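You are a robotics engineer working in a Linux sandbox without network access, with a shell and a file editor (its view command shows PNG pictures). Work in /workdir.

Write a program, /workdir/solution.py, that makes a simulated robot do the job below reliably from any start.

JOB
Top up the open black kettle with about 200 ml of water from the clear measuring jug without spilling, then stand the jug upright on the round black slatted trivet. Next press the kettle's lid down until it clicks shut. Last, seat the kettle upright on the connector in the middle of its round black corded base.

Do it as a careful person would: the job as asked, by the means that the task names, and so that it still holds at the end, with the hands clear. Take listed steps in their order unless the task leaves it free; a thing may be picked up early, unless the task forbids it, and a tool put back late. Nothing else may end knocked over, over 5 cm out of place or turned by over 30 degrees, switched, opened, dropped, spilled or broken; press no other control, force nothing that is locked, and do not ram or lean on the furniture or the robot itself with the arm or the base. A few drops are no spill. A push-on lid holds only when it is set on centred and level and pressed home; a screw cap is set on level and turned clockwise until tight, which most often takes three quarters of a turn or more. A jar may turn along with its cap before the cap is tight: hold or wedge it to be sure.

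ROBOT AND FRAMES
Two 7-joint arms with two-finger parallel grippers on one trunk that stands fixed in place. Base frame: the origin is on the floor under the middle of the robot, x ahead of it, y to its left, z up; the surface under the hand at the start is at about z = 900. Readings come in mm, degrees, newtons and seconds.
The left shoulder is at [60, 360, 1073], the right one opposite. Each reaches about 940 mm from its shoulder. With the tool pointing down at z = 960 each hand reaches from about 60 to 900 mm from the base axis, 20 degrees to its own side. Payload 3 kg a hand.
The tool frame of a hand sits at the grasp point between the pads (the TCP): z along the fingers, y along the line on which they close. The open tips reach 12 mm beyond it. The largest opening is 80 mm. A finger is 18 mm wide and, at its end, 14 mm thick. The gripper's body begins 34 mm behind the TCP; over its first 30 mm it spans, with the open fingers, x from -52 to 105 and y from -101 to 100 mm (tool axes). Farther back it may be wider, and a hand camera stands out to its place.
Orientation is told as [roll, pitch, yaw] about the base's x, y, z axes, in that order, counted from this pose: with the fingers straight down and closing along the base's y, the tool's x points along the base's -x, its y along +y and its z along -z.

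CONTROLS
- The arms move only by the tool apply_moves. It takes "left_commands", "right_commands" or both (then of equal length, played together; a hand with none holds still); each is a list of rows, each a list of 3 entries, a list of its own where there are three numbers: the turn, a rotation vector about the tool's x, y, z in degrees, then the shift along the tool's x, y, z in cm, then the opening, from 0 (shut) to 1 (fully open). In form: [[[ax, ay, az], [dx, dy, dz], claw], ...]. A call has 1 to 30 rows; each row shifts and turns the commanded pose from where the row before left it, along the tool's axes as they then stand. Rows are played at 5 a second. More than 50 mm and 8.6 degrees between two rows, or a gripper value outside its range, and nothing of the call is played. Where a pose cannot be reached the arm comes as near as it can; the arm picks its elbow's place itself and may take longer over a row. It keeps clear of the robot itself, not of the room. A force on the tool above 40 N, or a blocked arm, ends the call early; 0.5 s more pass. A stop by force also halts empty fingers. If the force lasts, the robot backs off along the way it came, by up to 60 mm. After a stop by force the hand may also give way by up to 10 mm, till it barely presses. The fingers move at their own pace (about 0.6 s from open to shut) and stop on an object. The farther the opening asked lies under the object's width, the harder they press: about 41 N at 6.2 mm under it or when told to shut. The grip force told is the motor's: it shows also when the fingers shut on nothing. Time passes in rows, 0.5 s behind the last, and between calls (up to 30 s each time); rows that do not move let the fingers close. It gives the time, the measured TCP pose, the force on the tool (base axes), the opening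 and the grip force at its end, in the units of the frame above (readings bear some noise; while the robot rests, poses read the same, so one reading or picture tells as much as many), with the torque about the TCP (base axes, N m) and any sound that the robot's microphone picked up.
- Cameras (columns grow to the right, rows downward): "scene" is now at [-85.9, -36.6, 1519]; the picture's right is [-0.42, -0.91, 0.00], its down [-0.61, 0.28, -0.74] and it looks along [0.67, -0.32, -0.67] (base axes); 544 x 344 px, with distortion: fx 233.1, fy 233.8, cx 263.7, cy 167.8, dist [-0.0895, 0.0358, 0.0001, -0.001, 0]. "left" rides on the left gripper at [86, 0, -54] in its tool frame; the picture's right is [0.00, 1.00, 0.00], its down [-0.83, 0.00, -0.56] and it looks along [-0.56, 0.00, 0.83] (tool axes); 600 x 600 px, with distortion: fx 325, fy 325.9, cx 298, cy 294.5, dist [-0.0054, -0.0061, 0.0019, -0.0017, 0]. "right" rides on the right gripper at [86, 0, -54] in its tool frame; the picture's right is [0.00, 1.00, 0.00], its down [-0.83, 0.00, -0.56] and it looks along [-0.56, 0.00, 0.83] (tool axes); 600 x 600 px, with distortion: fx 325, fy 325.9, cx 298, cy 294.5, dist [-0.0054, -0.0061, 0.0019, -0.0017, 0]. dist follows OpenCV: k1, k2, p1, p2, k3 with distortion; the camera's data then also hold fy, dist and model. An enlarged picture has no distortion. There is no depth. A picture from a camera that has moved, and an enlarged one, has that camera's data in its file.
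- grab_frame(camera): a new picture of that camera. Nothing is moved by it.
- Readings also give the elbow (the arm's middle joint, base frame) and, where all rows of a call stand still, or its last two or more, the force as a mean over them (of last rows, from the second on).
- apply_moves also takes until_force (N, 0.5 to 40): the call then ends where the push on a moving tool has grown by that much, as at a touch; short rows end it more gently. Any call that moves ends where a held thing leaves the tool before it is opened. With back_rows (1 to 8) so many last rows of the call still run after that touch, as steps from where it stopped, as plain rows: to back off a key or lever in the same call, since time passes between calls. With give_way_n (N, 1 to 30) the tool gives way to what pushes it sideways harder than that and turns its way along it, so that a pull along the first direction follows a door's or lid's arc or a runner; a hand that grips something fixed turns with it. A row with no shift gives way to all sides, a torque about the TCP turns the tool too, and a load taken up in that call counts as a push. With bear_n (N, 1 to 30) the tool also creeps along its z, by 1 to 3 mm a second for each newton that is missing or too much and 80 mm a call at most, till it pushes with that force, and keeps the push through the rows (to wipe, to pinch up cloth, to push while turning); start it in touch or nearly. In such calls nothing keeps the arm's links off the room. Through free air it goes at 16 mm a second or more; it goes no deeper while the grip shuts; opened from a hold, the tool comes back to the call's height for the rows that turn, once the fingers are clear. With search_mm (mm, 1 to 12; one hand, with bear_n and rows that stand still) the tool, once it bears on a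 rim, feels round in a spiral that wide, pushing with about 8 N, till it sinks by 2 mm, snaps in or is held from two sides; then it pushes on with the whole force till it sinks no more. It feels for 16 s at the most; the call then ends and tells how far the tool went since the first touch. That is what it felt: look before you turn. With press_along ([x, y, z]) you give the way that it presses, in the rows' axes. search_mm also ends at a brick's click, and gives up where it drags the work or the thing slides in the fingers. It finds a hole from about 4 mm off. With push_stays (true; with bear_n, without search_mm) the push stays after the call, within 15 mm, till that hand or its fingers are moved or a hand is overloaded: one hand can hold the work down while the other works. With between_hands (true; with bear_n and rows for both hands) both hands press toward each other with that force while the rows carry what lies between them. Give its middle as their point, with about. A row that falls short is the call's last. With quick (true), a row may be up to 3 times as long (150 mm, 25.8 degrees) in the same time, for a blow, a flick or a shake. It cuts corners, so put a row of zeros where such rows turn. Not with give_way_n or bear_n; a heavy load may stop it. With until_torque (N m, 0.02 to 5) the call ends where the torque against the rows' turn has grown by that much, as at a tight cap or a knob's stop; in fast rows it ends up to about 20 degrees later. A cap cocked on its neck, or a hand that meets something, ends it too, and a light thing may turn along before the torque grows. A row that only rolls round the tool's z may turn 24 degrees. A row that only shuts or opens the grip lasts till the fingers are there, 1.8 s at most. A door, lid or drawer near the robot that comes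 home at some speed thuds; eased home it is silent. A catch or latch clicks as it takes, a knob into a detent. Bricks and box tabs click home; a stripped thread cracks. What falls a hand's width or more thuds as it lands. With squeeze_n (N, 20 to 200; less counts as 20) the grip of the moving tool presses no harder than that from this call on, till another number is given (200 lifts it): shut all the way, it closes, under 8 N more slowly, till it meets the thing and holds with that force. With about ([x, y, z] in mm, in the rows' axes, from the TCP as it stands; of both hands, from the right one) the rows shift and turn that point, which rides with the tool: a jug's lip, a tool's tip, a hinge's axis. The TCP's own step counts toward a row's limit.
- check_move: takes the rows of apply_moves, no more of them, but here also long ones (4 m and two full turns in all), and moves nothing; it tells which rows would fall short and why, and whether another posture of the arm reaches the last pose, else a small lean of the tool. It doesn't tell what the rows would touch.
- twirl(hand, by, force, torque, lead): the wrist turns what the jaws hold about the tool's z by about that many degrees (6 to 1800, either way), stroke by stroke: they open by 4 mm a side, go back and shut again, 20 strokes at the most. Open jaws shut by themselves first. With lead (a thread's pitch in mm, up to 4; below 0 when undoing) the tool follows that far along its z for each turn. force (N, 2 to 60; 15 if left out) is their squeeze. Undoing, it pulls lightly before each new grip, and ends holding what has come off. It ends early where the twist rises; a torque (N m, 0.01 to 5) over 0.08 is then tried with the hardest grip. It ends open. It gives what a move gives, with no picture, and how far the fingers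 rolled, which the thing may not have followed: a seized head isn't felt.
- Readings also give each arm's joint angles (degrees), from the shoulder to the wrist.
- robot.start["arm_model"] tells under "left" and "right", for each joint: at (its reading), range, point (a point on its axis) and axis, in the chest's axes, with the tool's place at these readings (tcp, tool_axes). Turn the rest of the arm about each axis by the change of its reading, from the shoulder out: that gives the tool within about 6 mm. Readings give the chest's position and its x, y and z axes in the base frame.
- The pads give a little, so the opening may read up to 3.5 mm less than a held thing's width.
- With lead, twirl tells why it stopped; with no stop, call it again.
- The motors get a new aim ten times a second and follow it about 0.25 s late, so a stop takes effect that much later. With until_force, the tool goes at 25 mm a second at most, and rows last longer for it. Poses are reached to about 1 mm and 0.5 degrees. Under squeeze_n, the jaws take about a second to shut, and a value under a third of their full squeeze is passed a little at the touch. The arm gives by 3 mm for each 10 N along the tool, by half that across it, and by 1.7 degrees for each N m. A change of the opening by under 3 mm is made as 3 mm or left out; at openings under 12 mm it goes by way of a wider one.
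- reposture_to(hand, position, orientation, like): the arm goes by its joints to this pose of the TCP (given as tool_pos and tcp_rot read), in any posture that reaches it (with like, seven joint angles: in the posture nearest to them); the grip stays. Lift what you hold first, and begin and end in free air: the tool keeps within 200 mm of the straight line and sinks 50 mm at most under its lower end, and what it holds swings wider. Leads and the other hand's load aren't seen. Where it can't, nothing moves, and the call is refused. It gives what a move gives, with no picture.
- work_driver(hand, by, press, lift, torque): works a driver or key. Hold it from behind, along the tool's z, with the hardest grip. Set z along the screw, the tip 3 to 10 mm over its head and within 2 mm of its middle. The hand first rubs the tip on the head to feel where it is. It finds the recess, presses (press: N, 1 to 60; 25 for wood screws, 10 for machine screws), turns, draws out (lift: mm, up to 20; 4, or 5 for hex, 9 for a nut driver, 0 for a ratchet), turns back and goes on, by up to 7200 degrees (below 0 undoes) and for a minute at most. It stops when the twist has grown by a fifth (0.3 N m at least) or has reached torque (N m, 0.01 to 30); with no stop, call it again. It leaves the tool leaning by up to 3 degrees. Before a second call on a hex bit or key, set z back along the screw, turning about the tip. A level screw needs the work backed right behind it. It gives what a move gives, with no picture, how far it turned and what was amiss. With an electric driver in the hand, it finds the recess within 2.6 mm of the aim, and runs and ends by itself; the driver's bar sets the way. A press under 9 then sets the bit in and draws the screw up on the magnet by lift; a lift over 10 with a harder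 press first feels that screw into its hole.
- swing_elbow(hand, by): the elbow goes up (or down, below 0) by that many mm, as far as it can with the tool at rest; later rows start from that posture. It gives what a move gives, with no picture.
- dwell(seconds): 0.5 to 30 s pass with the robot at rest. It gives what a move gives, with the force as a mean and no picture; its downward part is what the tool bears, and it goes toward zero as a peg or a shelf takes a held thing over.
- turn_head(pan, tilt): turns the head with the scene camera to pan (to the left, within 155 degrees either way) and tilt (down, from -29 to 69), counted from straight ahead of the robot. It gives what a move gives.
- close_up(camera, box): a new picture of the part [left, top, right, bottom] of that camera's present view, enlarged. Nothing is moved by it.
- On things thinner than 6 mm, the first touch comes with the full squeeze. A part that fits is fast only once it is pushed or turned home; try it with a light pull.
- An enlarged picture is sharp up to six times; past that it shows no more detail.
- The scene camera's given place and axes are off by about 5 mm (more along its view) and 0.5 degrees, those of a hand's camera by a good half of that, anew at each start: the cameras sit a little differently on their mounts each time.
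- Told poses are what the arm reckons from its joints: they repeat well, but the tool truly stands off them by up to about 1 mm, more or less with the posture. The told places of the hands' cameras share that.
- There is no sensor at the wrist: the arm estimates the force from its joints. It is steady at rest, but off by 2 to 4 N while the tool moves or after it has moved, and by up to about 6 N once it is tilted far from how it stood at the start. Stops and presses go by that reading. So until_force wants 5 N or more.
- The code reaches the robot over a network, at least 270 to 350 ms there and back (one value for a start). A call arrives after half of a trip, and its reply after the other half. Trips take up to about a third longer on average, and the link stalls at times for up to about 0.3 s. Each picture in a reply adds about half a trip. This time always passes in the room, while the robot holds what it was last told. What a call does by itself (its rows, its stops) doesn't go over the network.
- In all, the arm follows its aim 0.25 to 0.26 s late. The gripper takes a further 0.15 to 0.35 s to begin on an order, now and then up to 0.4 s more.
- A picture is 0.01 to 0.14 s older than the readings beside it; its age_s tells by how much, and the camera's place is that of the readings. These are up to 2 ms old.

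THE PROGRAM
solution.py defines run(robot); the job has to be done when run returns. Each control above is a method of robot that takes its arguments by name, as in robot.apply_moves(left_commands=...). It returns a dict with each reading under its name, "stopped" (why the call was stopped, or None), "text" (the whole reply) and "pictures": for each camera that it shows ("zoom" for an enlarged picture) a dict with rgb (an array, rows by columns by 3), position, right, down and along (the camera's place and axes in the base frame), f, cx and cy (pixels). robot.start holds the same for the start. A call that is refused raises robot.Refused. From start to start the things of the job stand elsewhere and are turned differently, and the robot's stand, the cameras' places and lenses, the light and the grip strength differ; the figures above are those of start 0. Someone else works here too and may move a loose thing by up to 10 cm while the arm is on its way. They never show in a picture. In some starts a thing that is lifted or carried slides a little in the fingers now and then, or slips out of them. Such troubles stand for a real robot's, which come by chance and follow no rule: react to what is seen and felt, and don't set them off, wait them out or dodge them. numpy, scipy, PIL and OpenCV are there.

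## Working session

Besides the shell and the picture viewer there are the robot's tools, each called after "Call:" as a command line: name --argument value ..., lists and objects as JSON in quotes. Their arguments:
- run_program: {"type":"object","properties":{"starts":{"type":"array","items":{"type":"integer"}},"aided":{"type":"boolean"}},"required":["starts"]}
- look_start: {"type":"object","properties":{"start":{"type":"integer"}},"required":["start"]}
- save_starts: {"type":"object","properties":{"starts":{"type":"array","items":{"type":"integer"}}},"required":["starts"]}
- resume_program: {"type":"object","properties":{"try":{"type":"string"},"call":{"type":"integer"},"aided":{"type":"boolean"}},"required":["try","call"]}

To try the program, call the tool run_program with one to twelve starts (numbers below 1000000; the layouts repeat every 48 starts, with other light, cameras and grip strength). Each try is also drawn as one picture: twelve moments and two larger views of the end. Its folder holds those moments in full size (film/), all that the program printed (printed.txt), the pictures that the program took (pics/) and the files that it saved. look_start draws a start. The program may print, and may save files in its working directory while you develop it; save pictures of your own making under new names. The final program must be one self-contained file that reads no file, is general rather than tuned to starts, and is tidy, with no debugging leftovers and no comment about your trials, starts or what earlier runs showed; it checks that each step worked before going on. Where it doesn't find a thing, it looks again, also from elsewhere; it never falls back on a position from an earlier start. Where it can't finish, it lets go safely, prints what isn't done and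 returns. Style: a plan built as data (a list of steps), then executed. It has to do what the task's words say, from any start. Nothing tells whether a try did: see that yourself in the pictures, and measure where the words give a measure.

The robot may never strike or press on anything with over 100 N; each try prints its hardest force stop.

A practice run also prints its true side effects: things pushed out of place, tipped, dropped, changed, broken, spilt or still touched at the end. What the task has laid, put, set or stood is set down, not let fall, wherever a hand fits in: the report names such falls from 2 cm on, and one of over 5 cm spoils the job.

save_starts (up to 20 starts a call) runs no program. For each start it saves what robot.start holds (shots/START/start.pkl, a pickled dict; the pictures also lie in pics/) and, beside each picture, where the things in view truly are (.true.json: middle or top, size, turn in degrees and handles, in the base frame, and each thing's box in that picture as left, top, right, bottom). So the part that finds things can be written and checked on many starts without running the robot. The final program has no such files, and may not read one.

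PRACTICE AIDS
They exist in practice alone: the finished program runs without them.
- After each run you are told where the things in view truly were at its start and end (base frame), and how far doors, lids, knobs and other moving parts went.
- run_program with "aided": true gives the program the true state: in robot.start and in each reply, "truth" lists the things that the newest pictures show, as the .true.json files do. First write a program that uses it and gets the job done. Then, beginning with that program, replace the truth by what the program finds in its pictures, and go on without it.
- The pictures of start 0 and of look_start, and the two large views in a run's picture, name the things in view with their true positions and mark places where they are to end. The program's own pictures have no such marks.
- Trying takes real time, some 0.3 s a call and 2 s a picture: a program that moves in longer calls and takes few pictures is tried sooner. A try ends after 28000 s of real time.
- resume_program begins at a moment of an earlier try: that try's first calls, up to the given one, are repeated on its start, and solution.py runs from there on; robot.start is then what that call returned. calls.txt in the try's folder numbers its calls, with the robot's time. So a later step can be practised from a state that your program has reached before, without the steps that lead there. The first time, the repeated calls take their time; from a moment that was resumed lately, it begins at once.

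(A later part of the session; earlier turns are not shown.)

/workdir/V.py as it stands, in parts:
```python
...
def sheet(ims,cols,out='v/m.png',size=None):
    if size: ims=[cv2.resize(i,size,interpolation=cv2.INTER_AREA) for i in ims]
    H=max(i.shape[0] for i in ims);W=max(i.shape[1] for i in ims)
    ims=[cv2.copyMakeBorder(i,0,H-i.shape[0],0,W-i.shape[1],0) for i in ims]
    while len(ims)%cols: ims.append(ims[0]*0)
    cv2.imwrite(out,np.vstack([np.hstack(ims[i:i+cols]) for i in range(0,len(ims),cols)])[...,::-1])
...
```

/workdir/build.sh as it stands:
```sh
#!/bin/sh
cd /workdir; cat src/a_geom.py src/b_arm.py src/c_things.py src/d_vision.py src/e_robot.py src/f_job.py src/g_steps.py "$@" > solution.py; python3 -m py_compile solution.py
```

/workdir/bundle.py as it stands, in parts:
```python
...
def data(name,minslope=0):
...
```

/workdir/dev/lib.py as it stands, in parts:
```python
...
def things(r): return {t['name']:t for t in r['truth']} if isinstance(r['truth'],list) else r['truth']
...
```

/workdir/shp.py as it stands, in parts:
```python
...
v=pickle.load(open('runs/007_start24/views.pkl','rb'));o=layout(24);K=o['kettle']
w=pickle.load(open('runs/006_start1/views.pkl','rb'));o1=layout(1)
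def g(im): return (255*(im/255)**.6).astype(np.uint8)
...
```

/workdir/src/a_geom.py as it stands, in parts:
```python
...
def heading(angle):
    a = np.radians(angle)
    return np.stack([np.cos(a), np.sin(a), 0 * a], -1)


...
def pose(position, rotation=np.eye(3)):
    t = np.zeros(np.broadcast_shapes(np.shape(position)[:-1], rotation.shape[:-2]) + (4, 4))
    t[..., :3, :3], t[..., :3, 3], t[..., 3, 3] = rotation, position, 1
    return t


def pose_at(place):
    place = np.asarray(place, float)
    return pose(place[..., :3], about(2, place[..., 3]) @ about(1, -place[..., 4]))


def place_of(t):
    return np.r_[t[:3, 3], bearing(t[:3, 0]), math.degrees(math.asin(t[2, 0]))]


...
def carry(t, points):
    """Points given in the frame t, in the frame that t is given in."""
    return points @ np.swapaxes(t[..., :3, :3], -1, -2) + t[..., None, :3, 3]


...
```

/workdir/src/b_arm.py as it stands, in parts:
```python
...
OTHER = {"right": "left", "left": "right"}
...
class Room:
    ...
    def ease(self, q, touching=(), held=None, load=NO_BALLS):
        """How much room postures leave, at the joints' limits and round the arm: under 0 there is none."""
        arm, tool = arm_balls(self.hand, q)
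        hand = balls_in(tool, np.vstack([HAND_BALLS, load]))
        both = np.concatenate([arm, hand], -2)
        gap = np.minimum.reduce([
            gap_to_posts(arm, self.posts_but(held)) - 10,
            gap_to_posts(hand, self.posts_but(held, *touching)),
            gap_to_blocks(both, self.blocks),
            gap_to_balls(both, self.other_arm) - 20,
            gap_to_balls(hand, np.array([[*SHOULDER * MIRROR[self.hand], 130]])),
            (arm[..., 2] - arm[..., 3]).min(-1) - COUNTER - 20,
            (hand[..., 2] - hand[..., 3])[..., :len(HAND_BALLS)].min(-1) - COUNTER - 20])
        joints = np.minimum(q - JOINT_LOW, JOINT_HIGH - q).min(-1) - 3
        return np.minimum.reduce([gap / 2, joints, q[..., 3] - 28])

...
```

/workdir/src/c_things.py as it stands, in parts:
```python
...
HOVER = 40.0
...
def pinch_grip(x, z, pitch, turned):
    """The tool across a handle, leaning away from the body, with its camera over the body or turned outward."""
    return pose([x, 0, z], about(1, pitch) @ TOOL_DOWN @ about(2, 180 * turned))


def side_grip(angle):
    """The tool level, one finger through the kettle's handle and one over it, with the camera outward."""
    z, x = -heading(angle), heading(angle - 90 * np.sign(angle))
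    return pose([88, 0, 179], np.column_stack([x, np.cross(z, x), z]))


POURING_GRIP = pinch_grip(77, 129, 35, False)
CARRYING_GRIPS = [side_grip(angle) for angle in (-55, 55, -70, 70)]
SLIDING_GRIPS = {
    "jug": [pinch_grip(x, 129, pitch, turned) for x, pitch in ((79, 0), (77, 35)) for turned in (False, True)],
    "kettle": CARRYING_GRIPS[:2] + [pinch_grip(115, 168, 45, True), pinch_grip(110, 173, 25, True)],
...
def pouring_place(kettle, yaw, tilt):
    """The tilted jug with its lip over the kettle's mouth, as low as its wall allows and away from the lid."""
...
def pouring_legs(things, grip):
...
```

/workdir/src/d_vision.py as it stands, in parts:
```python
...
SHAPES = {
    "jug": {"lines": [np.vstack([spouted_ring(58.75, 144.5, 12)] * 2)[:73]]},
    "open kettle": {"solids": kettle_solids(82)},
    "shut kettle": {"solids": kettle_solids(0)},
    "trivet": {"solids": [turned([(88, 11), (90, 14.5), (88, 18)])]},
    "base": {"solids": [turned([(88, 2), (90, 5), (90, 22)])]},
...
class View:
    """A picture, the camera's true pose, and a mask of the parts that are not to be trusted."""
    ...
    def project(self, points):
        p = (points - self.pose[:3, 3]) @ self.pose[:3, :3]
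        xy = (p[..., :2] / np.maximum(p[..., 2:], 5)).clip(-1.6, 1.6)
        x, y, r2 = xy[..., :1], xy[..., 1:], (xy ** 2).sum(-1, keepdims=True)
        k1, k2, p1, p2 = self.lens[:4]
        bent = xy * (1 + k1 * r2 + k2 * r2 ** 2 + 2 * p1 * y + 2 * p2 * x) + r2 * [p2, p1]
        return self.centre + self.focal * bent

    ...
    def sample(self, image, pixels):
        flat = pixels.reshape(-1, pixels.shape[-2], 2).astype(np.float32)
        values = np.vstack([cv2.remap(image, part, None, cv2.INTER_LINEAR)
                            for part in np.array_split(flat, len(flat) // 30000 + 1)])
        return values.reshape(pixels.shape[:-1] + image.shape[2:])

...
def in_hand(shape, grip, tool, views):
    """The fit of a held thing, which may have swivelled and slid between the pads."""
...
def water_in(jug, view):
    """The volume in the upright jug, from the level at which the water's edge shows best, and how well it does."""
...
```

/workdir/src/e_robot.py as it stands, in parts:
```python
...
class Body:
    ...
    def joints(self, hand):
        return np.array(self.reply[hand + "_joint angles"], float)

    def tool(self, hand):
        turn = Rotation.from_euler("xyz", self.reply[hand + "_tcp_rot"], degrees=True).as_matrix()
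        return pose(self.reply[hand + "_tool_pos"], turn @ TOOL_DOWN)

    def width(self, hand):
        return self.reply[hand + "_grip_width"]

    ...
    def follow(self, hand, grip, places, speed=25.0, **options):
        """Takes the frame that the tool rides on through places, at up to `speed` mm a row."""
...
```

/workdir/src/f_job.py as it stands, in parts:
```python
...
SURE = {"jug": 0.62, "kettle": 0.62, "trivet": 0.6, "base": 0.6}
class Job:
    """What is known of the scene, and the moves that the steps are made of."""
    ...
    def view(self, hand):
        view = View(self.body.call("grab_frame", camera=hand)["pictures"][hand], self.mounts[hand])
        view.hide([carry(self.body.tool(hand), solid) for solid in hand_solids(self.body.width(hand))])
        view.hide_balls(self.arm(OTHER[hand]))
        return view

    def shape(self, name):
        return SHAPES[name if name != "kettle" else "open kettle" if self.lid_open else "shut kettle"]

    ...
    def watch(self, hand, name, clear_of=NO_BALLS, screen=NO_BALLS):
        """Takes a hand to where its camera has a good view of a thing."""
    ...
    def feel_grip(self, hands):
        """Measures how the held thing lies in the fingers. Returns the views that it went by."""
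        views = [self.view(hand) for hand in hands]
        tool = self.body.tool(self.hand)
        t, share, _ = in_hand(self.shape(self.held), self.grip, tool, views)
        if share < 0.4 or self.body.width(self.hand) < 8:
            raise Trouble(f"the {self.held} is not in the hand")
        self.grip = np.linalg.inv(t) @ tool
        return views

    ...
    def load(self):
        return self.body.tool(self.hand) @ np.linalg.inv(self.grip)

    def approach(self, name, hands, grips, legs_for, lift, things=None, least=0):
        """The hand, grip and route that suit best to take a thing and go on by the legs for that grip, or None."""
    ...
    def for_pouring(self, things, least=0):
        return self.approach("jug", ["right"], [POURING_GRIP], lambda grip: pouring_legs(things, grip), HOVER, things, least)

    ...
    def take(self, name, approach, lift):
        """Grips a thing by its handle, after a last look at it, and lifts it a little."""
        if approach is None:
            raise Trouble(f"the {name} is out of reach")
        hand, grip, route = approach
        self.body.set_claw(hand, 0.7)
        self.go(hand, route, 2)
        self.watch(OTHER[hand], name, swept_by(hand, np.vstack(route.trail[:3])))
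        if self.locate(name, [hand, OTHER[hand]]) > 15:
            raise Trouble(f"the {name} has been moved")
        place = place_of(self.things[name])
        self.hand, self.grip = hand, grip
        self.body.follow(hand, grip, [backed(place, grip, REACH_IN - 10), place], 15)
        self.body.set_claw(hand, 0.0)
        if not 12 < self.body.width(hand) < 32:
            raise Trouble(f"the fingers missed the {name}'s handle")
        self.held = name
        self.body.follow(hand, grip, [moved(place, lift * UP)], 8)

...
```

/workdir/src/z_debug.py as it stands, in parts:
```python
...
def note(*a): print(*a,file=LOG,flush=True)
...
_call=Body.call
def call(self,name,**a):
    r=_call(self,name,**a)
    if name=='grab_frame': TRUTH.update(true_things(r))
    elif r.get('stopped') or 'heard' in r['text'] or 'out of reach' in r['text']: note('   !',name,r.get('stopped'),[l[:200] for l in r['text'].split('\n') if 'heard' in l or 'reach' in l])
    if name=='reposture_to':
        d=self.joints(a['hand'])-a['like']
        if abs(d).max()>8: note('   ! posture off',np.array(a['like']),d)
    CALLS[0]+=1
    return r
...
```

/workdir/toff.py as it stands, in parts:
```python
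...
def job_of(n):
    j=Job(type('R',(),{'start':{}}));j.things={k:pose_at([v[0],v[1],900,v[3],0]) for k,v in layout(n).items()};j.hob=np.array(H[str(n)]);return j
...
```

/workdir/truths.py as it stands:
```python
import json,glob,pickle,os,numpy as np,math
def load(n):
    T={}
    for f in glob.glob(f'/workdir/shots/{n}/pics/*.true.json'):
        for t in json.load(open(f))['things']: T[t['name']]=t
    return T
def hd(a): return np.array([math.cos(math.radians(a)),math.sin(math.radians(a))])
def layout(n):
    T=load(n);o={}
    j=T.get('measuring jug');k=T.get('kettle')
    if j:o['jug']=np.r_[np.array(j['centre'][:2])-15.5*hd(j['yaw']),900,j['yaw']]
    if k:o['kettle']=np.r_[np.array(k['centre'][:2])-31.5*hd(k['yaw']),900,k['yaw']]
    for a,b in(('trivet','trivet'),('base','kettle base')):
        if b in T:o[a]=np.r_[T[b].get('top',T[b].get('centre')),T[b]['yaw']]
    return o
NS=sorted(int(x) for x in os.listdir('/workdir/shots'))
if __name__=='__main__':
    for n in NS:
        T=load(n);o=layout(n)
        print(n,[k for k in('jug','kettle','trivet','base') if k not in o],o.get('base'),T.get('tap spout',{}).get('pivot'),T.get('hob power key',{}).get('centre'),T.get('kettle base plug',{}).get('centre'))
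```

```bash
cd /workdir; cat runs/015_start2/log.txt | grep -v '^     #' | cut -c1-210
```

```text
== find the jug, kettle, trivet and base t 0.0 call 0
  search hob [ 502.6 -401.     0. ] 0.80 176 | [ 614.4 -401.2    0. ] 0.58 166 err 
  search open kettle [ 431.9  192.5 -145.8] 0.83 215 | [ 436.   186.5 -149.4] 0.60 237 err [-0.2  0.9  0.2]
  search jug [ 426.5 -387.3   88.5] 0.76 66 | [ 426.5 -387.6  120. ] 0.66 65 err [2.1 1.2 0.5]
  search trivet [ 532.7 -109.6   -0. ] 1.00 141 | [879.2 294.    0. ] 0.80 82 err [ 0.7  0.4 -0. ]
  search base [ 532.5 -110.2    0. ] 0.84 145 | [886.8 297.2   0. ] 0.85 85 err [-354.5 -408.2    0. ]
== bring jug and kettle within reach t 3.2 call 6
  approach jug 0.9s ('right', [77.0, 0.0, 129.0], [-0.6, 0.0, -0.8], 'ease 6.0 cost 3.5', [539.0, -76.0, 967.0, 79.0, 0.0])
== pour 200 ml into the kettle t 3.2 call 6
  approach jug 0.9s ('right', [77.0, 0.0, 129.0], [-0.6, 0.0, -0.8], 'ease 6.0 cost 3.5', [539.0, -76.0, 967.0, 79.0, 0.0])
  watch left jug [ 467.  -59. 1399.] 3.8s
  search jug [ 425.6 -387.9   80.1] 0.65 186 | [ 425.5 -387.8  136. ] 0.63 183 err [ 1.1  0.6 -7.9]
  took jug 21.9 28.3
  in_hand jug [ 429.  -356.7  927.2   80.    12.5] roll 0.7 0.77 282 moved [ 1.4  0.1  1.6  0.5 12.5  0.6] true [ 426.3 -373.3  910.    80.    13. ]
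  in_hand jug [ 431.2 -341.1  918.6   80.7    6.3] roll 0.0 0.63 266 moved [ 1.2 -1.2 -0.4 -0.4  5.9  0.7] true [ 430.3 -349.3  909.    80.     7. ]
  water 260 0.29
  watch left kettle [ 563.  314. 1208.] 6.6s
  advanced [ 539.1   62.9 1104.2  -56.    20.1] [15. 15. 17. 77. 29. 90. 88.] w 21.9
  search open kettle [ 433.7  192.5 -146.2] 0.91 256 | [ 434.3  192.4 -169.5] 0.52 268 err [ 1.6  0.9 -0.2]
  in_hand jug [ 549.7   42.6 1107.   -57.1   50.3] roll 0.1 0.74 247 moved [ 0.8  0.5 -0.6  0.2  4.6 -0.8] true [ 515.6   93.  1053.   -57.    52. ]
  in_hand jug [ 547.1   48.9 1126.8  -56.2   63.4] roll -0.1 0.78 247 moved [ 0.3  0.  -0.  -0.2 -0.5 -0.2] true [ 506.6  109.  1065.   -57.    65. ]
  advanced [ 426.9 -387.3  939.7  -75.6   -0. ] [-16.  -1. -18. 125.  36. 102.  35.] w 21.9
  in_hand jug [ 430.2 -398.9  934.5  -76.2    5.1] roll 0.2 0.71 232 moved [-0.7  0.6  0.5  0.6  5.1 -0.2] true [ 428.3 -393.   926.   -76.     6. ]
  in_hand jug [ 429.1 -398.3  933.9  -76.1   -0.2] roll -0.2 0.66 232 moved [-0.2  0.1 -0.6 -0.1 -0.3 -0.2] true [ 430.3 -400.   931.   -76.     1. ]
  water 161 0.25
  watch left kettle [ 564.  314. 1208.] 4.8s
  advanced [ 538.    61.7 1102.2  -56.2   20.3] [10. 16. 20. 80. 37. 90. 84.] w 21.9
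  search open kettle [ 433.7  192.7 -146.3] 0.89 256 | [ 434.   192.  -115.1] 0.50 253 err [ 1.6  1.1 -0.3]
  in_hand jug [ 552.9   41.6 1108.5  -55.9   51. ] roll 0.2 0.78 216 moved [1.7 0.3 0.5 0.2 5.1 0.2] true [ 517.1   91.7 1053.   -55.    53. ]
  in_hand jug [ 546.7   48.2 1137.8  -58.7   68.2] roll 0.8 0.77 216 moved [-0.5  0.8  0.5  0.8  0.2 -0.3] true [ 503.1  111.7 1072.   -55.    70. ]
  advanced [ 424.8 -387.4  940.2  -76.2   -0. ] [-22.   5. -13. 122.  39. 111.  33.] w 21.9
  in_hand jug [ 426.8 -396.9  934.9  -76.     4.2] roll -0.2 0.65 204 moved [ 0.2  0.2 -0.2 -0.2  4.2  0. ] true [ 426. -393.  926.  -75.    6.]
  in_hand jug [ 428.5 -399.5  932.   -75.8    1.4] roll 0.4 0.66 199 moved [ 1.1 -0.1 -0.8 -0.2  1.5  0.3] true [ 428. -401.  925.  -75.    4.]
  water 69 0.21
  watch left kettle [ 564.  314. 1208.] 4.0s
  advanced [ 536.8   62.  1100.9  -56.5   20.1] [ 6. 17. 22. 82. 46. 91. 82.] w 21.9
  search open kettle [ 433.6  192.2 -146.6] 0.88 260 | [ 433.8  191.4 -113.9] 0.54 254 err [1.2 2.  0.4]
  in_hand jug [ 550.2   41.  1109.9  -56.3   51.2] roll 0.1 0.74 190 moved [-1.1 -0.1  1.6  0.3  5.1 -0.3] true [ 514.9   92.5 1053.   -54.    52. ]
  in_hand jug [ 545.6   48.5 1145.1  -57.2   71.9] roll 0.3 0.77 190 moved [ 0.2  0.3  0.   0.3 -0.4  0. ] true [ 500.5  113.2 1076.   -52.    73. ]
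  advanced [ 426.3 -388.7  939.2  -76.2    0.3] [-27.  11. -10. 119.  43. 118.  31.] w 21.9
  in_hand jug [ 426.3 -391.5  935.5  -75.8    1.8] roll 0.0 0.65 186 moved [ 1.5  0.1 -1.3 -0.3  1.6 -0.1] true [ 426. -392.  929.  -75.    4.]
  in_hand jug [ 427.9 -405.2  931.9  -75.7    5.2] roll -0.3 0.53 178 moved [-2.5  0.1  2.5 -0.3  5.4 -0.4] true [ 426. -393.  931.  -75.    2.]
  water 161 0.14
  watch left kettle [ 564.  314. 1208.] 3.6s
  advanced [ 536.8   59.9 1100.9  -56.6   20.2] [ 2. 18. 25. 85. 56. 92. 77.] w 21.9
  search open kettle [ 433.5  190.2 -148.1] 0.90 258 | [ 433.5  189.1 -111.5] 0.54 258 err [ 1.8  1.5 -0.1]
  in_hand jug [ 541.    57.1 1099.8  -57.2   42.7] roll 0.7 0.70 183 moved [ 0.7 -0.2 -0.6  0.3 -3.1  0.6] true [ 510.1  101.7 1050.   -55.    43. ]
  in_hand jug [ 544.8   47.6 1152.   -56.6   74.3] roll 0.1 0.71 184 moved [ 0.5  0.2 -0.3  0.1 -0.6 -0.2] true [ 498.2  114.  1082.   -51.    75. ]
  advanced [ 424.  -387.8  939.9  -77.    -0.2] [-29.  12.  -9. 119.  45. 120.  32.] w 21.9
  in_hand jug [ 424.9 -392.6  936.8  -76.8    2.1] roll -0.3 0.62 179 moved [ 0.2  0.1 -0.4 -0.1  2.3 -0. ] true [ 425. -392.  929.  -75.    4.]
  in_hand jug [ 427.4 -394.1  936.9  -77.2    0.8] roll 0.6 0.67 179 moved [-0.7  0.1  0.7  0.4  0.7  0.3] true [ 425. -394.  931.  -75.    2.]
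  water 38 0.11
== stand the jug on the trivet t 269.5 call 94
  watch left trivet [ 645.   86. 1034.] 5.7s
  advanced [ 532.  -109.2  957.7  -96.9   -0.1] [-14.  -4.  11. 140.  89.  85.  44.] w 21.9
  search trivet [ 533.5 -108.8    0. ] 0.86 117 | [ 503.5 -160.5   -0. ] 0.40 101 err [1.5 1.2 0. ]
  in_hand jug [ 532.7 -117.   955.3  -97.1    2.9] roll 0.7 0.61 173 moved [-1.2  0.1  0.7  0.3  3.1  0.5] true [ 530.4 -109.6  953.   -95.     2. ]
  search jug [ 532.2 -100.5 -118.8] 0.46 113 | [ 532.2 -100.5  -40.5] 0.43 114 err [  1.8   2.  -23.8]
TROUBLE the jug is not where it was call 103
end t 288.0
```

View /workdir/runs/015_start2/film.png

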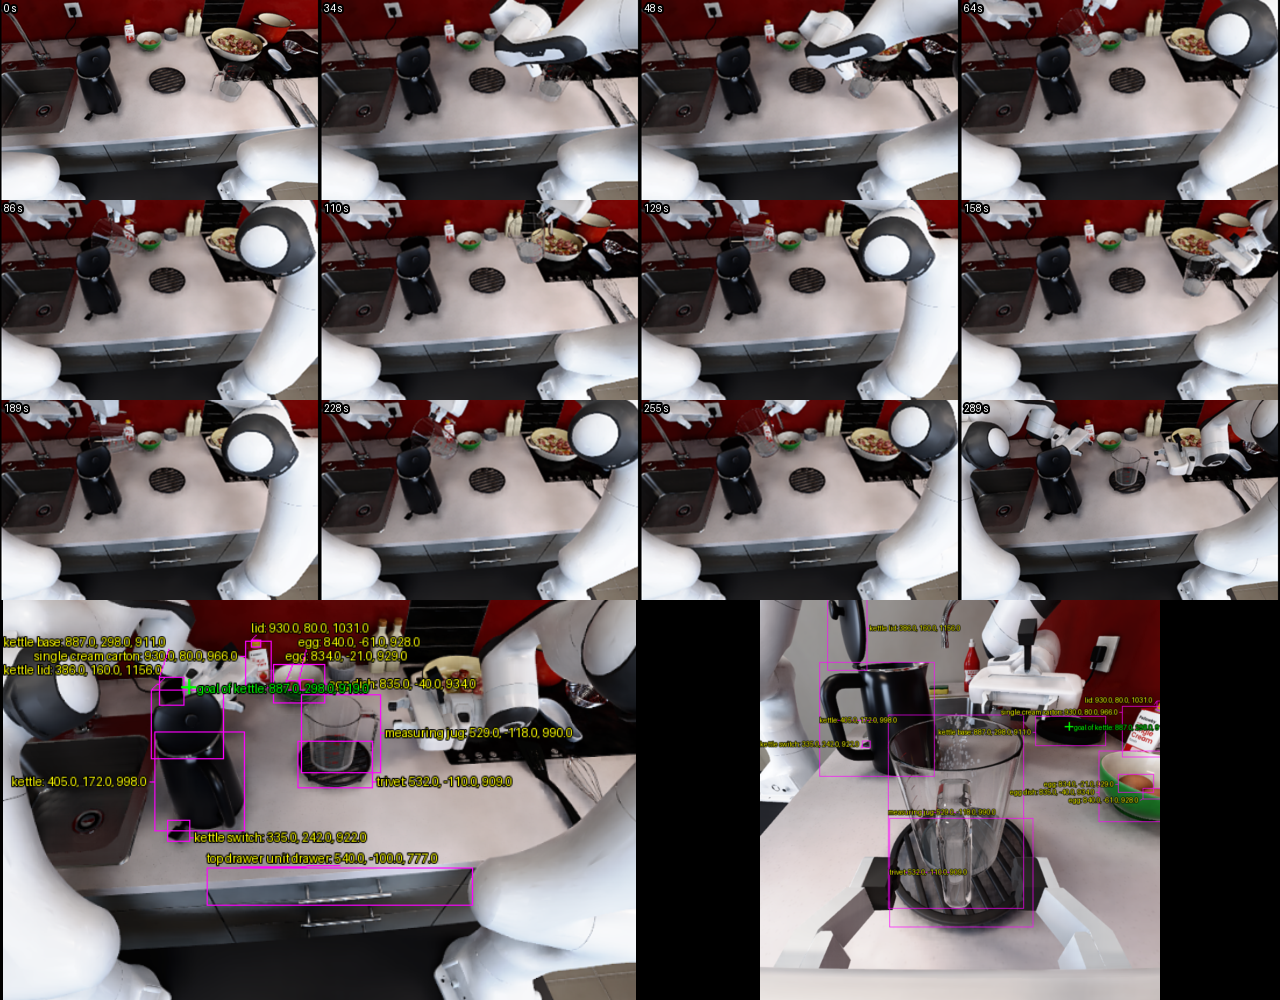

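```bash
cd /workdir; cut -c1-200 dev/e7.py | head -50; cut -c1-230 runs/010_start8/printed.txt | grep -v '^left at\|^right at\|^repo\|^like\|^   |' | head -40
```

```text
def run(robot):
    b=Bot(robot);h='right'
    J=jframe(robot.start);K=kframe(robot.start)
    b.grip(h,.7)
    Gj=grasp(78,129,35,True);G=J@Gj
    repo(b,h,shift(back(G,90),[0,0,60]));b.go(h,back(G,90));b.call('grab_frame',camera=h)
    b.go(h,G,mm=10);r=b.grip(h,0);b.call('grab_frame',camera=h)
    r=b.go(h,shift(G,[0,0,60]),mm=8);tr(r,'measuring jug');b.call('grab_frame',camera=h)
    az=-135
    def at(tilt,d,hh):
        R=Rax([0,0,1],az)@Rax([0,1,0],-tilt);lip=K[:3,3]+hd(az)*d+[0,0,196+hh]
        return pose(lip-R@[-72,0,145],R)@Gj
    eye=K[:3,3]+hd(az-90)*330+[0,0,360]
    repo(b,'left',cam_pose(eye,K[:3,3]+[0,0,220]))
    r=b.go(h,shift(G,[0,0,170]),mm=15)
    r=b.go(h,at(0,120,100),mm=15,deg=4);tr(r,'measuring jug')
    r=b.go(h,at(35,30,55),mm=10,deg=3);tr(r,'measuring jug')
    for t in (45,50,54,58,62,66):
        r=b.go(h,at(t,25,40),mm=5,deg=1);tr(r,'measuring jug');extra(r)
        if t>=50:
            zoom(b,'left',K[:3,3]+[0,0,240],130);b.call('grab_frame',camera=h)
            r=b.call('dwell',seconds=2);extra(r);print(r['right_mean force'])
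    r=b.go(h,at(35,30,55),mm=10,deg=3);tr(r,'measuring jug');b.call('grab_frame',camera=h)
    r=b.go(h,at(-8,120,100),mm=15,deg=4);tr(r,'measuring jug');b.call('grab_frame',camera=h)
    print(r['truth'])
grip 55.9 0.1 [0.0, 0.0, 0.0]
===== 80 130 10
grip 21.9 29.0 [0.3, 0.4, 1.1]
    {'name': 'measuring jug', 'centre': [403.0, -456.0, 972.0], 'yaw': -109.0, 'tilt': 0, 'foot_top_z': [900.0, 1045.0], 'handles': [[376.0, -532.0, 980.0]]}
    {'name': 'measuring jug', 'centre': [402.0, -457.0, 974.0], 'yaw': -109.0, 'tilt': 1, 'foot_top_z': [900.0, 1048.0], 'handles': [[376.0, -533.0, 983.0]]}
    {'name': 'measuring jug', 'centre': [400.0, -464.0, 980.0], 'yaw': -109.0, 'tilt': 7, 'foot_top_z': [897.0, 1063.0], 'handles': [[374.0, -538.0, 997.0]]}
    {'name': 'measuring jug', 'centre': [400.0, -465.0, 1004.0], 'yaw': -109.0, 'tilt': 7, 'foot_top_z': [920.0, 1087.0], 'handles': [[374.0, -539.0, 1021.0]]}
    {'name': 'measuring jug', 'centre': [400.0, -465.0, 1004.0], 'yaw': -109.0, 'tilt': 8, 'foot_top_z': [920.0, 1088.0], 'handles': [[374.0, -539.0, 1022.0]]}
[0.64, 0.61, -4.77] [-0.36, 0.33, -0.02]
grip 55.9 0.1 [1.3, 0.0, 1.7]
    {'name': 'measuring jug', 'centre': [402.0, -459.0, 972.0], 'yaw': -109.0, 'tilt': 0, 'foot_top_z': [900.0, 1045.0], 'handles': [[376.0, -535.0, 980.0]]}
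===== 92 123 45
grip 21.9 28.9 [0.9, 0.2, 3.5]
    {'name': 'measuring jug', 'centre': [402.0, -459.0, 972.0], 'yaw': -109.0, 'tilt': 0, 'foot_top_z': [900.0, 1045.0], 'handles': [[376.0, -535.0, 980.0]]}
    {'name': 'measuring jug', 'centre': [402.0, -460.0, 974.0], 'yaw': -109.0, 'tilt': 1, 'foot_top_z': [899.0, 1049.0], 'handles': [[375.0, -535.0, 983.0]]}
    {'name': 'measuring jug', 'centre': [400.0, -465.0, 979.0], 'yaw': -109.0, 'tilt': 6, 'foot_top_z': [897.0, 1061.0], 'handles': [[374.0, -540.0, 995.0]]}
    {'name': 'measuring jug', 'centre': [396.0, -477.0, 992.0], 'yaw': -109.0, 'tilt': 17, 'foot_top_z': [897.0, 1086.0], 'handles': [[371.0, -547.0, 1022.0]]}
    {'name': 'measuring jug', 'centre': [396.0, -476.0, 991.0], 'yaw': -109.0, 'tilt': 17, 'foot_top_z': [897.0, 1086.0], 'handles': [[371.0, -547.0, 1022.0]]}
[2.36, 0.53, -2.1] [-0.39, 0.46, 0.06]
grip 55.9 0.0 [1.0, -0.3, 3.7]
    {'name': 'measuring jug', 'centre': [402.0, -461.0, 972.0], 'yaw': -109.0, 'tilt': 0, 'foot_top_z': [900.0, 1045.0], 'handles': [[375.0, -537.0, 980.0]]}
===== 96 108 70
grip 21.9 28.7 [0.8, -1.8, 3.4]
    {'name': 'measuring jug', 'centre': [402.0, -461.0, 972.0], 'yaw': -109.0, 'tilt': 0, 'foot_top_z': [900.0, 1045.0], 'handles': [[375.0, -537.0, 980.0]]}
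    {'name': 'measuring jug', 'centre': [402.0, -462.0, 974.0], 'yaw': -109.0, 'tilt': 2, 'foot_top_z': [899.0, 1050.0], 'handles': [[375.0, -538.0, 984.0]]}
    {'name': 'measuring jug', 'centre': [401.0, -465.0, 979.0], 'yaw': -109.0, 'tilt': 6, 'foot_top_z': [897.0, 1060.0], 'handles': [[375.0, -539.0, 994.0]]}
    {'name': 'measuring jug', 'centre': [396.0, -476.0, 988.0], 'yaw': -109.0, 'tilt': 18, 'foot_top_z': [892.0, 1084.0], 'handles': [[372.0, -546.0, 1020.0]]}
    {'name': 'measuring jug', 'centre': [397.0, -476.0, 988.0], 'yaw': -109.0, 'tilt': 18, 'foot_top_z': [892.0, 1085.0], 'handles': [[372.0, -546.0, 1021.0]]}
[1.8, 0.73, 0.69] [-0.7, 0.35, 0.02]
grip 55.9 0.1 [0.5, -0.4, 5.1]
    {'name': 'measuring jug', 'centre': [402.0, -461.0, 972.0], 'yaw': -109.0, 'tilt': 0, 'foot_top_z': [900.0, 1045.0], 'handles': [[375.0, -537.0, 980.0]]}
===== 84 128 45
grip 21.9 29.5 [-0.1, 0.1, 3.6]
    {'name': 'measuring jug', 'centre': [402.0, -461.0, 972.0], 'yaw': -109.0, 'tilt': 0, 'foot_top_z': [900.0, 1045.0], 'handles': [[375.0, -537.0, 980.0]]}
    {'name': 'measuring jug', 'centre': [401.0, -463.0, 974.0], 'yaw': -109.0, 'tilt': 2, 'foot_top_z': [899.0, 1049.0], 'handles': [[375.0, -538.0, 984.0]]}
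    {'name': 'measuring jug', 'centre': [400.0, -468.0, 979.0], 'yaw': -109.0, 'tilt': 7, 'foot_top_z': [897.0, 1061.0], 'handles': [[374.0, -542.0, 996.0]]}
    {'name': 'measuring jug', 'centre': [399.0, -470.0, 1003.0], 'yaw': -109.0, 'tilt': 9, 'foot_top_z': [918.0, 1088.0], 'handles': [[373.0, -544.0, 1023.0]]}
    {'name': 'measuring jug', 'centre': [399.0, -470.0, 1002.0], 'yaw': -109.0, 'tilt': 9, 'foot_top_z': [918.0, 1087.0], 'handles': [[373.0, -544.0, 1022.0]]}
[0.38, 0.92, -0.78] [-0.47, 0.26, -0.12]
grip 55.9 0.0 [0.5, 0.5, 5.3]
```

```bash
cd /workdir; cat > tside.py <<'E'
from toff import *
def sg(angle,x=77,zz=129,pitch=0):
    z, xx = -heading(angle), heading(angle - 90 * np.sign(angle))
    return pose([x, 0, zz], np.column_stack([xx, np.cross(z, xx), z]))
G={'+70':sg(70),'-70':sg(-70),'p35':POURING_GRIP}
P=lambda x,y,a:pose_at([x,y,900,a,0])
j=job_of(2)
def sc(T,g):
    a=j.approach('jug',['right'],[g],lambda g:pouring_legs(T,g),HOVER,T);return -9 if a is None else round(a.route.ease)
if sys.argv[1]=='a':
  for name,g in G.items():
    print(name,'jug yaw',list(range(-180,180,30)))
    for xy in((330,-280),(400,-280),(480,-280)):
        print(xy,[sc({'jug':P(*xy,a),'kettle':P(400,50,105),'trivet':P(700,-220,0),'base':P(900,290,0)},g) for a in range(-180,180,30)],flush=True)
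else:
  for name,g,ja in(('+70',G['+70'],90),('-70',G['-70'],-90)):
    print(name,'kettle yaw',list(range(-180,180,30)))
    for xy in((330,50),(420,50),(420,160),(520,100)):
        print(xy,[sc({'jug':P(420,-280,ja),'kettle':P(*xy,a),'trivet':P(700,-220,0),'base':P(900,290,0)},g) for a in range(-180,180,30)],flush=True)
E
export OMP_NUM_THREADS=1; (python3 tside.py a > /tmp/o1 &  python3 tside.py b > /tmp/o2; wait); cat /tmp/o1 /tmp/o2
```

```text
+70 jug yaw [-180, -150, -120, -90, -60, -30, 0, 30, 60, 90, 120, 150]
(330, -280) [-9, -9, 2, -9, 2, 1, -9, -9, 1, -9, -9, -9]
(400, -280) [-9, 0, 2, -9, 1, 2, 2, -9, -9, -9, -9, -9]
(480, -280) [1, 1, -9, -9, -9, 2, 2, -9, -9, 1, -9, -9]
-70 jug yaw [-180, -150, -120, -90, -60, -30, 0, 30, 60, 90, 120, 150]
(330, -280) [-9, -9, -9, -9, -9, -9, -9, -9, 2, -9, -9, -9]
(400, -280) [2, -9, -9, -9, -9, -9, -9, -9, 2, 1, -9, -9]
(480, -280) [-9, -9, -9, -9, -9, -9, -9, -9, -9, -9, 2, -9]
p35 jug yaw [-180, -150, -120, -90, -60, -30, 0, 30, 60, 90, 120, 150]
(330, -280) [-9, -9, -9, 5, 5, 9, 5, 5, 9, 9, 12, -9]
(400, -280) [-9, -9, -9, 9, 9, 9, 9, 5, 9, 9, 5, 2]
(480, -280) [-9, 0, 9, 9, 5, 5, 9, 9, 9, 9, 9, 10]
+70 kettle yaw [-180, -150, -120, -90, -60, -30, 0, 30, 60, 90, 120, 150]
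(330, 50) [1, 1, -9, -9, -9, 1, 1, 1, 1, 1, 1, 1]
(420, 50) [1, 1, -9, -9, 1, 1, 1, 1, 1, 1, 1, 1]
(420, 160) [-9, 1, 1, 1, 1, 1, 1, 1, 1, 1, 1, 1]
(520, 100) [-9, 1, 1, 1, 1, 1, 1, 1, 1, 1, 1, 1]
-70 kettle yaw [-180, -150, -120, -90, -60, -30, 0, 30, 60, 90, 120, 150]
(330, 50) [-9, -9, -9, -9, -9, -9, -9, -9, -9, -9, -9, -9]
(420, 50) [-9, -9, -9, -9, -9, -9, -9, -9, -9, -9, -9, -9]
(420, 160) [-9, -9, -9, -9, -9, -9, -9, -9, -9, -9, -9, -9]
(520, 100) [-9, -9, -9, -9, -9, -9, -9, -9, -9, -9, -9, -9]
```

```bash
cd /workdir; sed -i 's/\[..., :len(HAND_BALLS)\].min(-1) - COUNTER - 20/[..., :len(HAND_BALLS)].min(-1) - COUNTER/' src/b_arm.py; cat > tside2.py <<'E'
import sys;mode=sys.argv[1];sys.argv[1]='x'
src=open('tside.py').read().split("if sys.argv")[0];exec(src)
if mode=='a':
  for name in('+70','-70'):
    g=G[name];print(name,'jug yaw',list(range(-180,180,30)))
    for xy in((330,-280),(400,-280),(480,-280),(400,-180),(400,-400),(520,-150)):
        T0={'kettle':P(420,150,105),'trivet':P(700,-220,0),'base':P(900,290,0)}
        def only(T):
            a=j.approach('jug',['right'],[g],lambda g:[],HOVER,T);return -9 if a is None else round(a.route.ease)
        print(xy,' '.join('%3d/%3d'%(only({**T0,'jug':P(*xy,a)}),sc({**T0,'jug':P(*xy,a)},g)) for a in range(-180,180,30)),flush=True)
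else:
  for name,g,ja in(('+70',G['+70'],-30),('p35',G['p35'],-30)):
    print(name,'kettle yaw',list(range(-180,180,30)))
    for xy in((300,50),(420,-30),(420,50),(420,160),(520,100),(580,200)):
        print(xy,[sc({'jug':P(420,-300,ja),'kettle':P(*xy,a),'trivet':P(700,-220,0),'base':P(900,290,0)},g) for a in range(-180,180,30)],flush=True)
E
export OMP_NUM_THREADS=1; (python3 tside2.py a > /tmp/o1 &  python3 tside2.py b > /tmp/o2; wait); cat /tmp/o1 /tmp/o2
```

```text
+70 jug yaw [-180, -150, -120, -90, -60, -30, 0, 30, 60, 90, 120, 150]
(330, -280)  -9/ -9  -9/ -9  12/ 12  -9/ -9  11/ 11  12/ 12  11/  9  -9/ -9  11/ 11  -9/ -9  -9/ -9  -9/ -9
(400, -280)  -9/ -9  12/ 12  12/ 12  -9/ -9   7/  7  12/ 12  12/ 12  -9/ -9  11/ 11  -9/ -9  -9/ -9  -9/ -9
(480, -280)   4/  4  12/ 11  -9/ -9  -9/ -9  -9/ -9   3/  3   5/  5  -9/ -9  11/  8   9/  8  -9/ -9  -9/ -9
(400, -180)  -9/ -9  12/  9  12/ 12  -9/ -9  11/ 11  11/ 11  -9/ -9  -9/ -9   1/  1  11/  8  -9/ -9  -9/ -9
(400, -400)   8/  8  12/ 12  10/ 10  -9/ -9  -9/ -9  -9/ -9  10/ 10  12/ 12   6/  5  -9/ -9  -9/ -9  -9/ -9
(520, -150)   8/  8  11/ 11  -9/ -9   3/ -9  -9/ -9  -9/ -9  -9/ -9  -9/ -9  -9/ -9  -9/ -9  11/  1  -9/ -9
-70 jug yaw [-180, -150, -120, -90, -60, -30, 0, 30, 60, 90, 120, 150]
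(330, -280)  -9/ -9  -9/ -9  -9/ -9  -9/ -9  -9/ -9   6/ -9  11/  5  -9/ -9  12/ 12  12/ 12   9/ -9  12/ 12
(400, -280)  12/ 12  -9/ -9  -9/ -9  -9/ -9  -9/ -9  11/ -9  -9/ -9  -9/ -9  12/ 12  11/ 11  12/ 10  -9/ -9
(480, -280)  12/ 12  -9/ -9  -9/ -9   0/ -9   6/ -9  -9/ -9  -9/ -9  -9/ -9  -9/ -9  -9/ -9  12/ 11  -9/ -9
(400, -180)  12/ 12   7/  7  -9/ -9  -9/ -9  -9/ -9  10/ -9  -9/ -9   6/  3  12/  7  11/  9  -9/ -9  -9/ -9
(400, -400)  -9/ -9  -9/ -9  -9/ -9  -9/ -9   8/ -9  11/ -9  -9/ -9  -9/ -9  -9/ -9  12/ 12  12/ 12  12/ 12
(520, -150)  -9/ -9  11/ 11   5/ -9  -9/ -9  11/ -9   1/ -9  -9/ -9  -9/ -9  -9/ -9  -9/ -9  -9/ -9  -9/ -9
+70 kettle yaw [-180, -150, -120, -90, -60, -30, 0, 30, 60, 90, 120, 150]
(300, 50) [7, 7, 2, 2, 2, 7, 7, 7, 7, 7, 7, 7]
(420, -30) [7, -9, -9, -9, 2, 7, 7, 7, 7, 7, 7, 7]
(420, 50) [7, 7, 5, 1, 6, 7, 7, 7, 7, 7, 7, 7]
(420, 160) [-9, 7, 7, 7, 7, 7, 7, 7, 7, 7, 7, 7]
(520, 100) [-9, 7, 7, 4, 7, 7, 7, 7, 7, 7, 7, 7]
(580, 200) [-9, -9, 7, 7, 7, 7, 7, 7, 7, 7, 7, -9]
p35 kettle yaw [-180, -150, -120, -90, -60, -30, 0, 30, 60, 90, 120, 150]
(300, 50) [5, 9, 13, -9, 3, 13, 5, 1, 14, 9, 9, 3]
(420, -30) [9, 13, 3, 3, 4, 13, 5, 14, 13, 9, 13, 5]
(420, 50) [6, 13, 4, 3, 9, 13, 5, 2, 13, 9, 13, 3]
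(420, 160) [9, 14, -9, 3, 9, 2, -9, 10, 9, 5, 2, 3]
(520, 100) [9, 13, -9, 0, 5, -9, -9, 14, 9, 3, 2, 5]
(580, 200) [-9, -9, -9, -9, -9, -9, -9, -9, -9, -9, -9, -9]
```

```bash
cd /workdir; cat > bh.py <<'E'
from bundle import *
D0=data('jug',0);ims=[]
a=pickle.load(open('runs/006_start1/views.pkl','rb'));o=layout(1)['jug']
for v,t in((View(a['jside_z']),pose_at([*o,0])),(D0[1][0][1],pose_at([D0[1][1][0]-.1,D0[1][1][1]-.7,900,D0[1][1][2],0]))):
    print(carry(np.linalg.inv(t),v.pose[None,:3,3]))
    X,Z=np.meshgrid(np.arange(-80,120,.25),np.arange(155,-5,-.25))
    im=v.sample(v.rgb,v.project(carry(t,np.stack([X,0*X,Z],-1).reshape(-1,3)).reshape(*X.shape,3))).astype(np.uint8)
    for z in range(0,150,10): cv2.line(im,(520,620-4*z),(800,620-4*z),(0,0,255),1) if z in(100,120,130,140) else 0;cv2.putText(im,str(z),(0,624-4*z),0,.4,(0,0,255))
    for x in range(60,120,10): cv2.line(im,(320+4*x,0),(320+4*x,640),(0,200,0),1);cv2.putText(im,str(x),(322+4*x,630),0,.4,(0,0,255))
    ims.append(im)
sheet(ims,2)
E
python3 bh.py
```

```text
[[  14.9 -270.9  111.3]]
[[  37.5 -248.8  196.2]]
```

View /workdir/v/m.png

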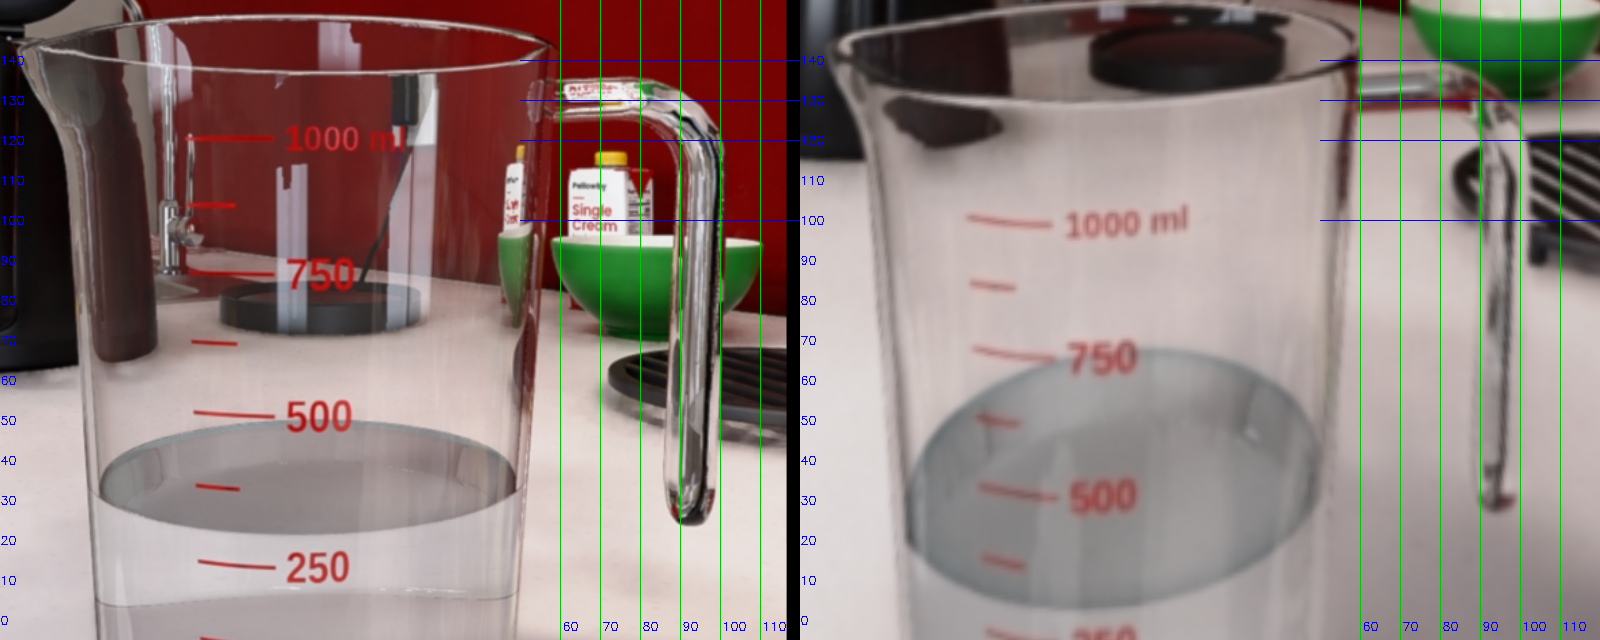

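```bash
cd /workdir; python3 - <<'E'
s=open('src/c_things.py').read()
s=s.replace('''def side_grip(angle):
    """The tool level, one finger through the kettle's handle and one over it, with the camera outward."""
    z, x = -heading(angle), heading(angle - 90 * np.sign(angle))
    return pose([88, 0, 179], np.column_stack([x, np.cross(z, x), z]))''','''def side_grip(x, z, angle):
    """The tool level, one finger under a handle's top bar and one over it, with the camera outward."""
    along, outward = -heading(angle), heading(angle - 90 * np.sign(angle))
    return pose([x, 0, z], np.column_stack([outward, np.cross(along, outward), along]))''')
s=s.replace('''POURING_GRIP = pinch_grip(77, 129, 35, False)
CARRYING_GRIPS = [side_grip(angle) for angle in (-55, 55, -70, 70)]''','''POURING_GRIPS = [side_grip(74.5, 131, angle) for angle in (65, -65)]
CARRYING_GRIPS = [side_grip(88, 179, angle) for angle in (-55, 55, -70, 70)]''')
s=s.replace("pinch_grip(x, 129, pitch, turned) for x, pitch in ((79, 0), (77, 35))","pinch_grip(x, 130, pitch, turned) for x, pitch in ((76, 0), (77, 35))")
open('src/c_things.py','w').write(s)
s=open('src/f_job.py').read()
s=s.replace("[POURING_GRIP]","POURING_GRIPS").replace("if not 12 < self.body.width(hand) < 32:","if not 4 < self.body.width(hand) < 32:").replace("self.body.width(self.hand) < 8","self.body.width(self.hand) < 4")
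open('src/f_job.py','w').write(s)
E
cat > /tmp/x.py <<'E'
def peek(job):
    v=[job.view('right'),job.view('left')]
    r=in_hand(SHAPES['jug'],job.grip,job.body.tool('right'),v[1:]);note('   nominal',place_of(job.load()),'w',job.body.width('right'));return r[0],v[1]
def gauge(job):
    job.things['jug0']=job.things['jug'];job.things['jug']=job.load();j0=job.things.pop('jug0')
    job.watch('left','jug');job.things['jug']=j0
    t,v=peek(job);return water_in(t,v)[0]
def tip_jug(job, tilt):
    kettle, yaw = job.things["kettle"], place_of(job.load())[3]
    def tip(tilts, speed):
        job.body.follow(job.hand, job.grip, [pouring_place(kettle, yaw, t) for t in tilts], speed)
    tip([20, 35, 46], 20);peek(job)
    tip(np.linspace(48, tilt, 6), 4)
    job.body.call("dwell", seconds=4);peek(job)
    tip([60, 48], 15)
    job.body.call("dwell", seconds=1)
    tip([35, 20], 20)
Job.feel_grip=lambda s,h:peek(s) if s.held=='jug' else in_hand(s.shape(s.held),s.grip,s.body.tool(s.hand),[s.view(x) for x in h])
TILTS=[63,66,69]
SURE['jug']=.4
E
./build.sh src/z_debug.py /tmp/x.py; python3 toff.py 5
```

```text
5  POUR 13 SEAT 13 3s
```

Call:
run_program --starts '[5]' --aided true

```text
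start 5: the program ran to its end; ended at 34 s after 11 calls; force stops 0; side effects: none; picture: runs/016_start5/film.png
truly, at the start (base frame, mm): measuring jug middle [402.0, -338.0, 972.0], turned -21.0 degrees; kettle middle [500.0, 138.0, 998.0], turned -63.0 degrees; trivet top [703.0, -244.0, 918.0], turned 86.0 degrees; kettle lid middle [511.0, 119.0, 1156.0], turned to 81.8 degrees (shut 0.0, open 82.0); kettle base top [939.0, 284.0, 917.0], turned 93.0 degrees
truly, at the end (base frame, mm): measuring jug middle [402.0, -338.0, 972.0], turned -21.0 degrees; kettle middle [500.0, 138.0, 998.0], turned -63.0 degrees; trivet top [703.0, -244.0, 918.0], turned 86.0 degrees; kettle lid middle [511.0, 119.0, 1156.0], turned to 81.8 degrees (shut 0.0, open 82.0); kettle base top [939.0, 284.0, 917.0], turned 93.0 degrees; hob power key middle [574.0, -440.0, 905.0], slid to -0.0 (shut 0.0, open 2.0); minus key middle [574.0, -485.0, 905.0], slid to -0.0 (shut 0.0, open 2.0); trivet middle [703.0, -244.0, 909.0], turned 86.0 degrees; duck piece middle [734.0, -494.0, 924.0], turned -90.0 degrees; duck piece middle [756.0, -491.0, 920.0], turned -90.0 degrees; duck piece middle [771.0, -482.0, 920.0], turned -90.0 degrees; duck piece middle [795.0, -446.0, 925.0], turned -90.0 degrees; slotted turner middle [433.0, -620.0, 916.0], turned 0.0 degrees; top drawer unit drawer middle [590.0, -100.0, 777.0], slid to 0.0 (shut 0.0, open 635.0); duck piece middle [751.0, -555.0, 919.0], turned -90.0 degrees; duck piece middle [789.0, -525.0, 919.0], turned -90.0 degrees
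truly, parts that move: kettle lid turns from 0 (shut) to 82 (open) degrees: 81.8 at the start, 81.8 to 81.8 on the way, 81.8 at the end; hob power key slides from 0 (shut) to 2 (open) mm: -0 at the start, -0 to -0 on the way, -0 at the end; minus key slides from 0 (shut) to 2 (open) mm: -0 at the start, -0 to -0 on the way, -0 at the end; plus key slides from 0 (shut) to 2 (open) mm: -0 at the start, -0 to -0 on the way, -0 at the end; left zone key slides from 0 (shut) to 2 (open) mm: -0 at the start, -0 to -0 on the way, -0 at the end; top drawer unit drawer slides from 0 (shut) to 635 (open) mm: 0 at the start, 0 to 0 on the way, 0 at the end
pour 200 ml into the kettle: reposture_to was refused: it found no way there; nothing moved
```

```bash
cd /workdir; python3 - <<'E'
s=open('src/z_debug.py').read()
s=s.replace('''    r=_call(self,name,**a)
''','''    try: r=_call(self,name,**a)
    except Trouble as e:
        note('   ! refused',name,str(e)[-60:],a.get('hand'),self.joints(a.get('hand','left')),'->',np.array(a.get('like',0)),np.array(a.get('position',0)),'other',self.joints(OTHER[a.get('hand','left')]));raise
''')
open('src/z_debug.py','w').write(s)
E
./build.sh src/z_debug.py /tmp/x.py; tail -5 runs/016_start5/log.txt; tail -5 runs/016_start5/calls.txt
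```

```text
  approach jug 0.9s ('right', [74.5, 0.0, 131.0], [-0.4, -0.9, -0.0], 'ease 12.5 cost 2.9', [648.0, -219.0, 918.0, 92.0, 0.0])
== pour 200 ml into the kettle t 3.8 call 6
  approach jug 1.0s ('right', [74.5, 0.0, 131.0], [-0.4, -0.9, -0.0], 'ease 12.5 cost 2.9', [648.0, -219.0, 918.0, 92.0, 0.0])
TROUBLE reposture_to was refused: it found no way there; nothing moved call 10
end t 33.3
6 6.4 s grab_frame
7 27.1 s apply_moves
8 29.2 s reposture_to
9 31.2 s reposture_to
10 33.3 s reposture_to
```

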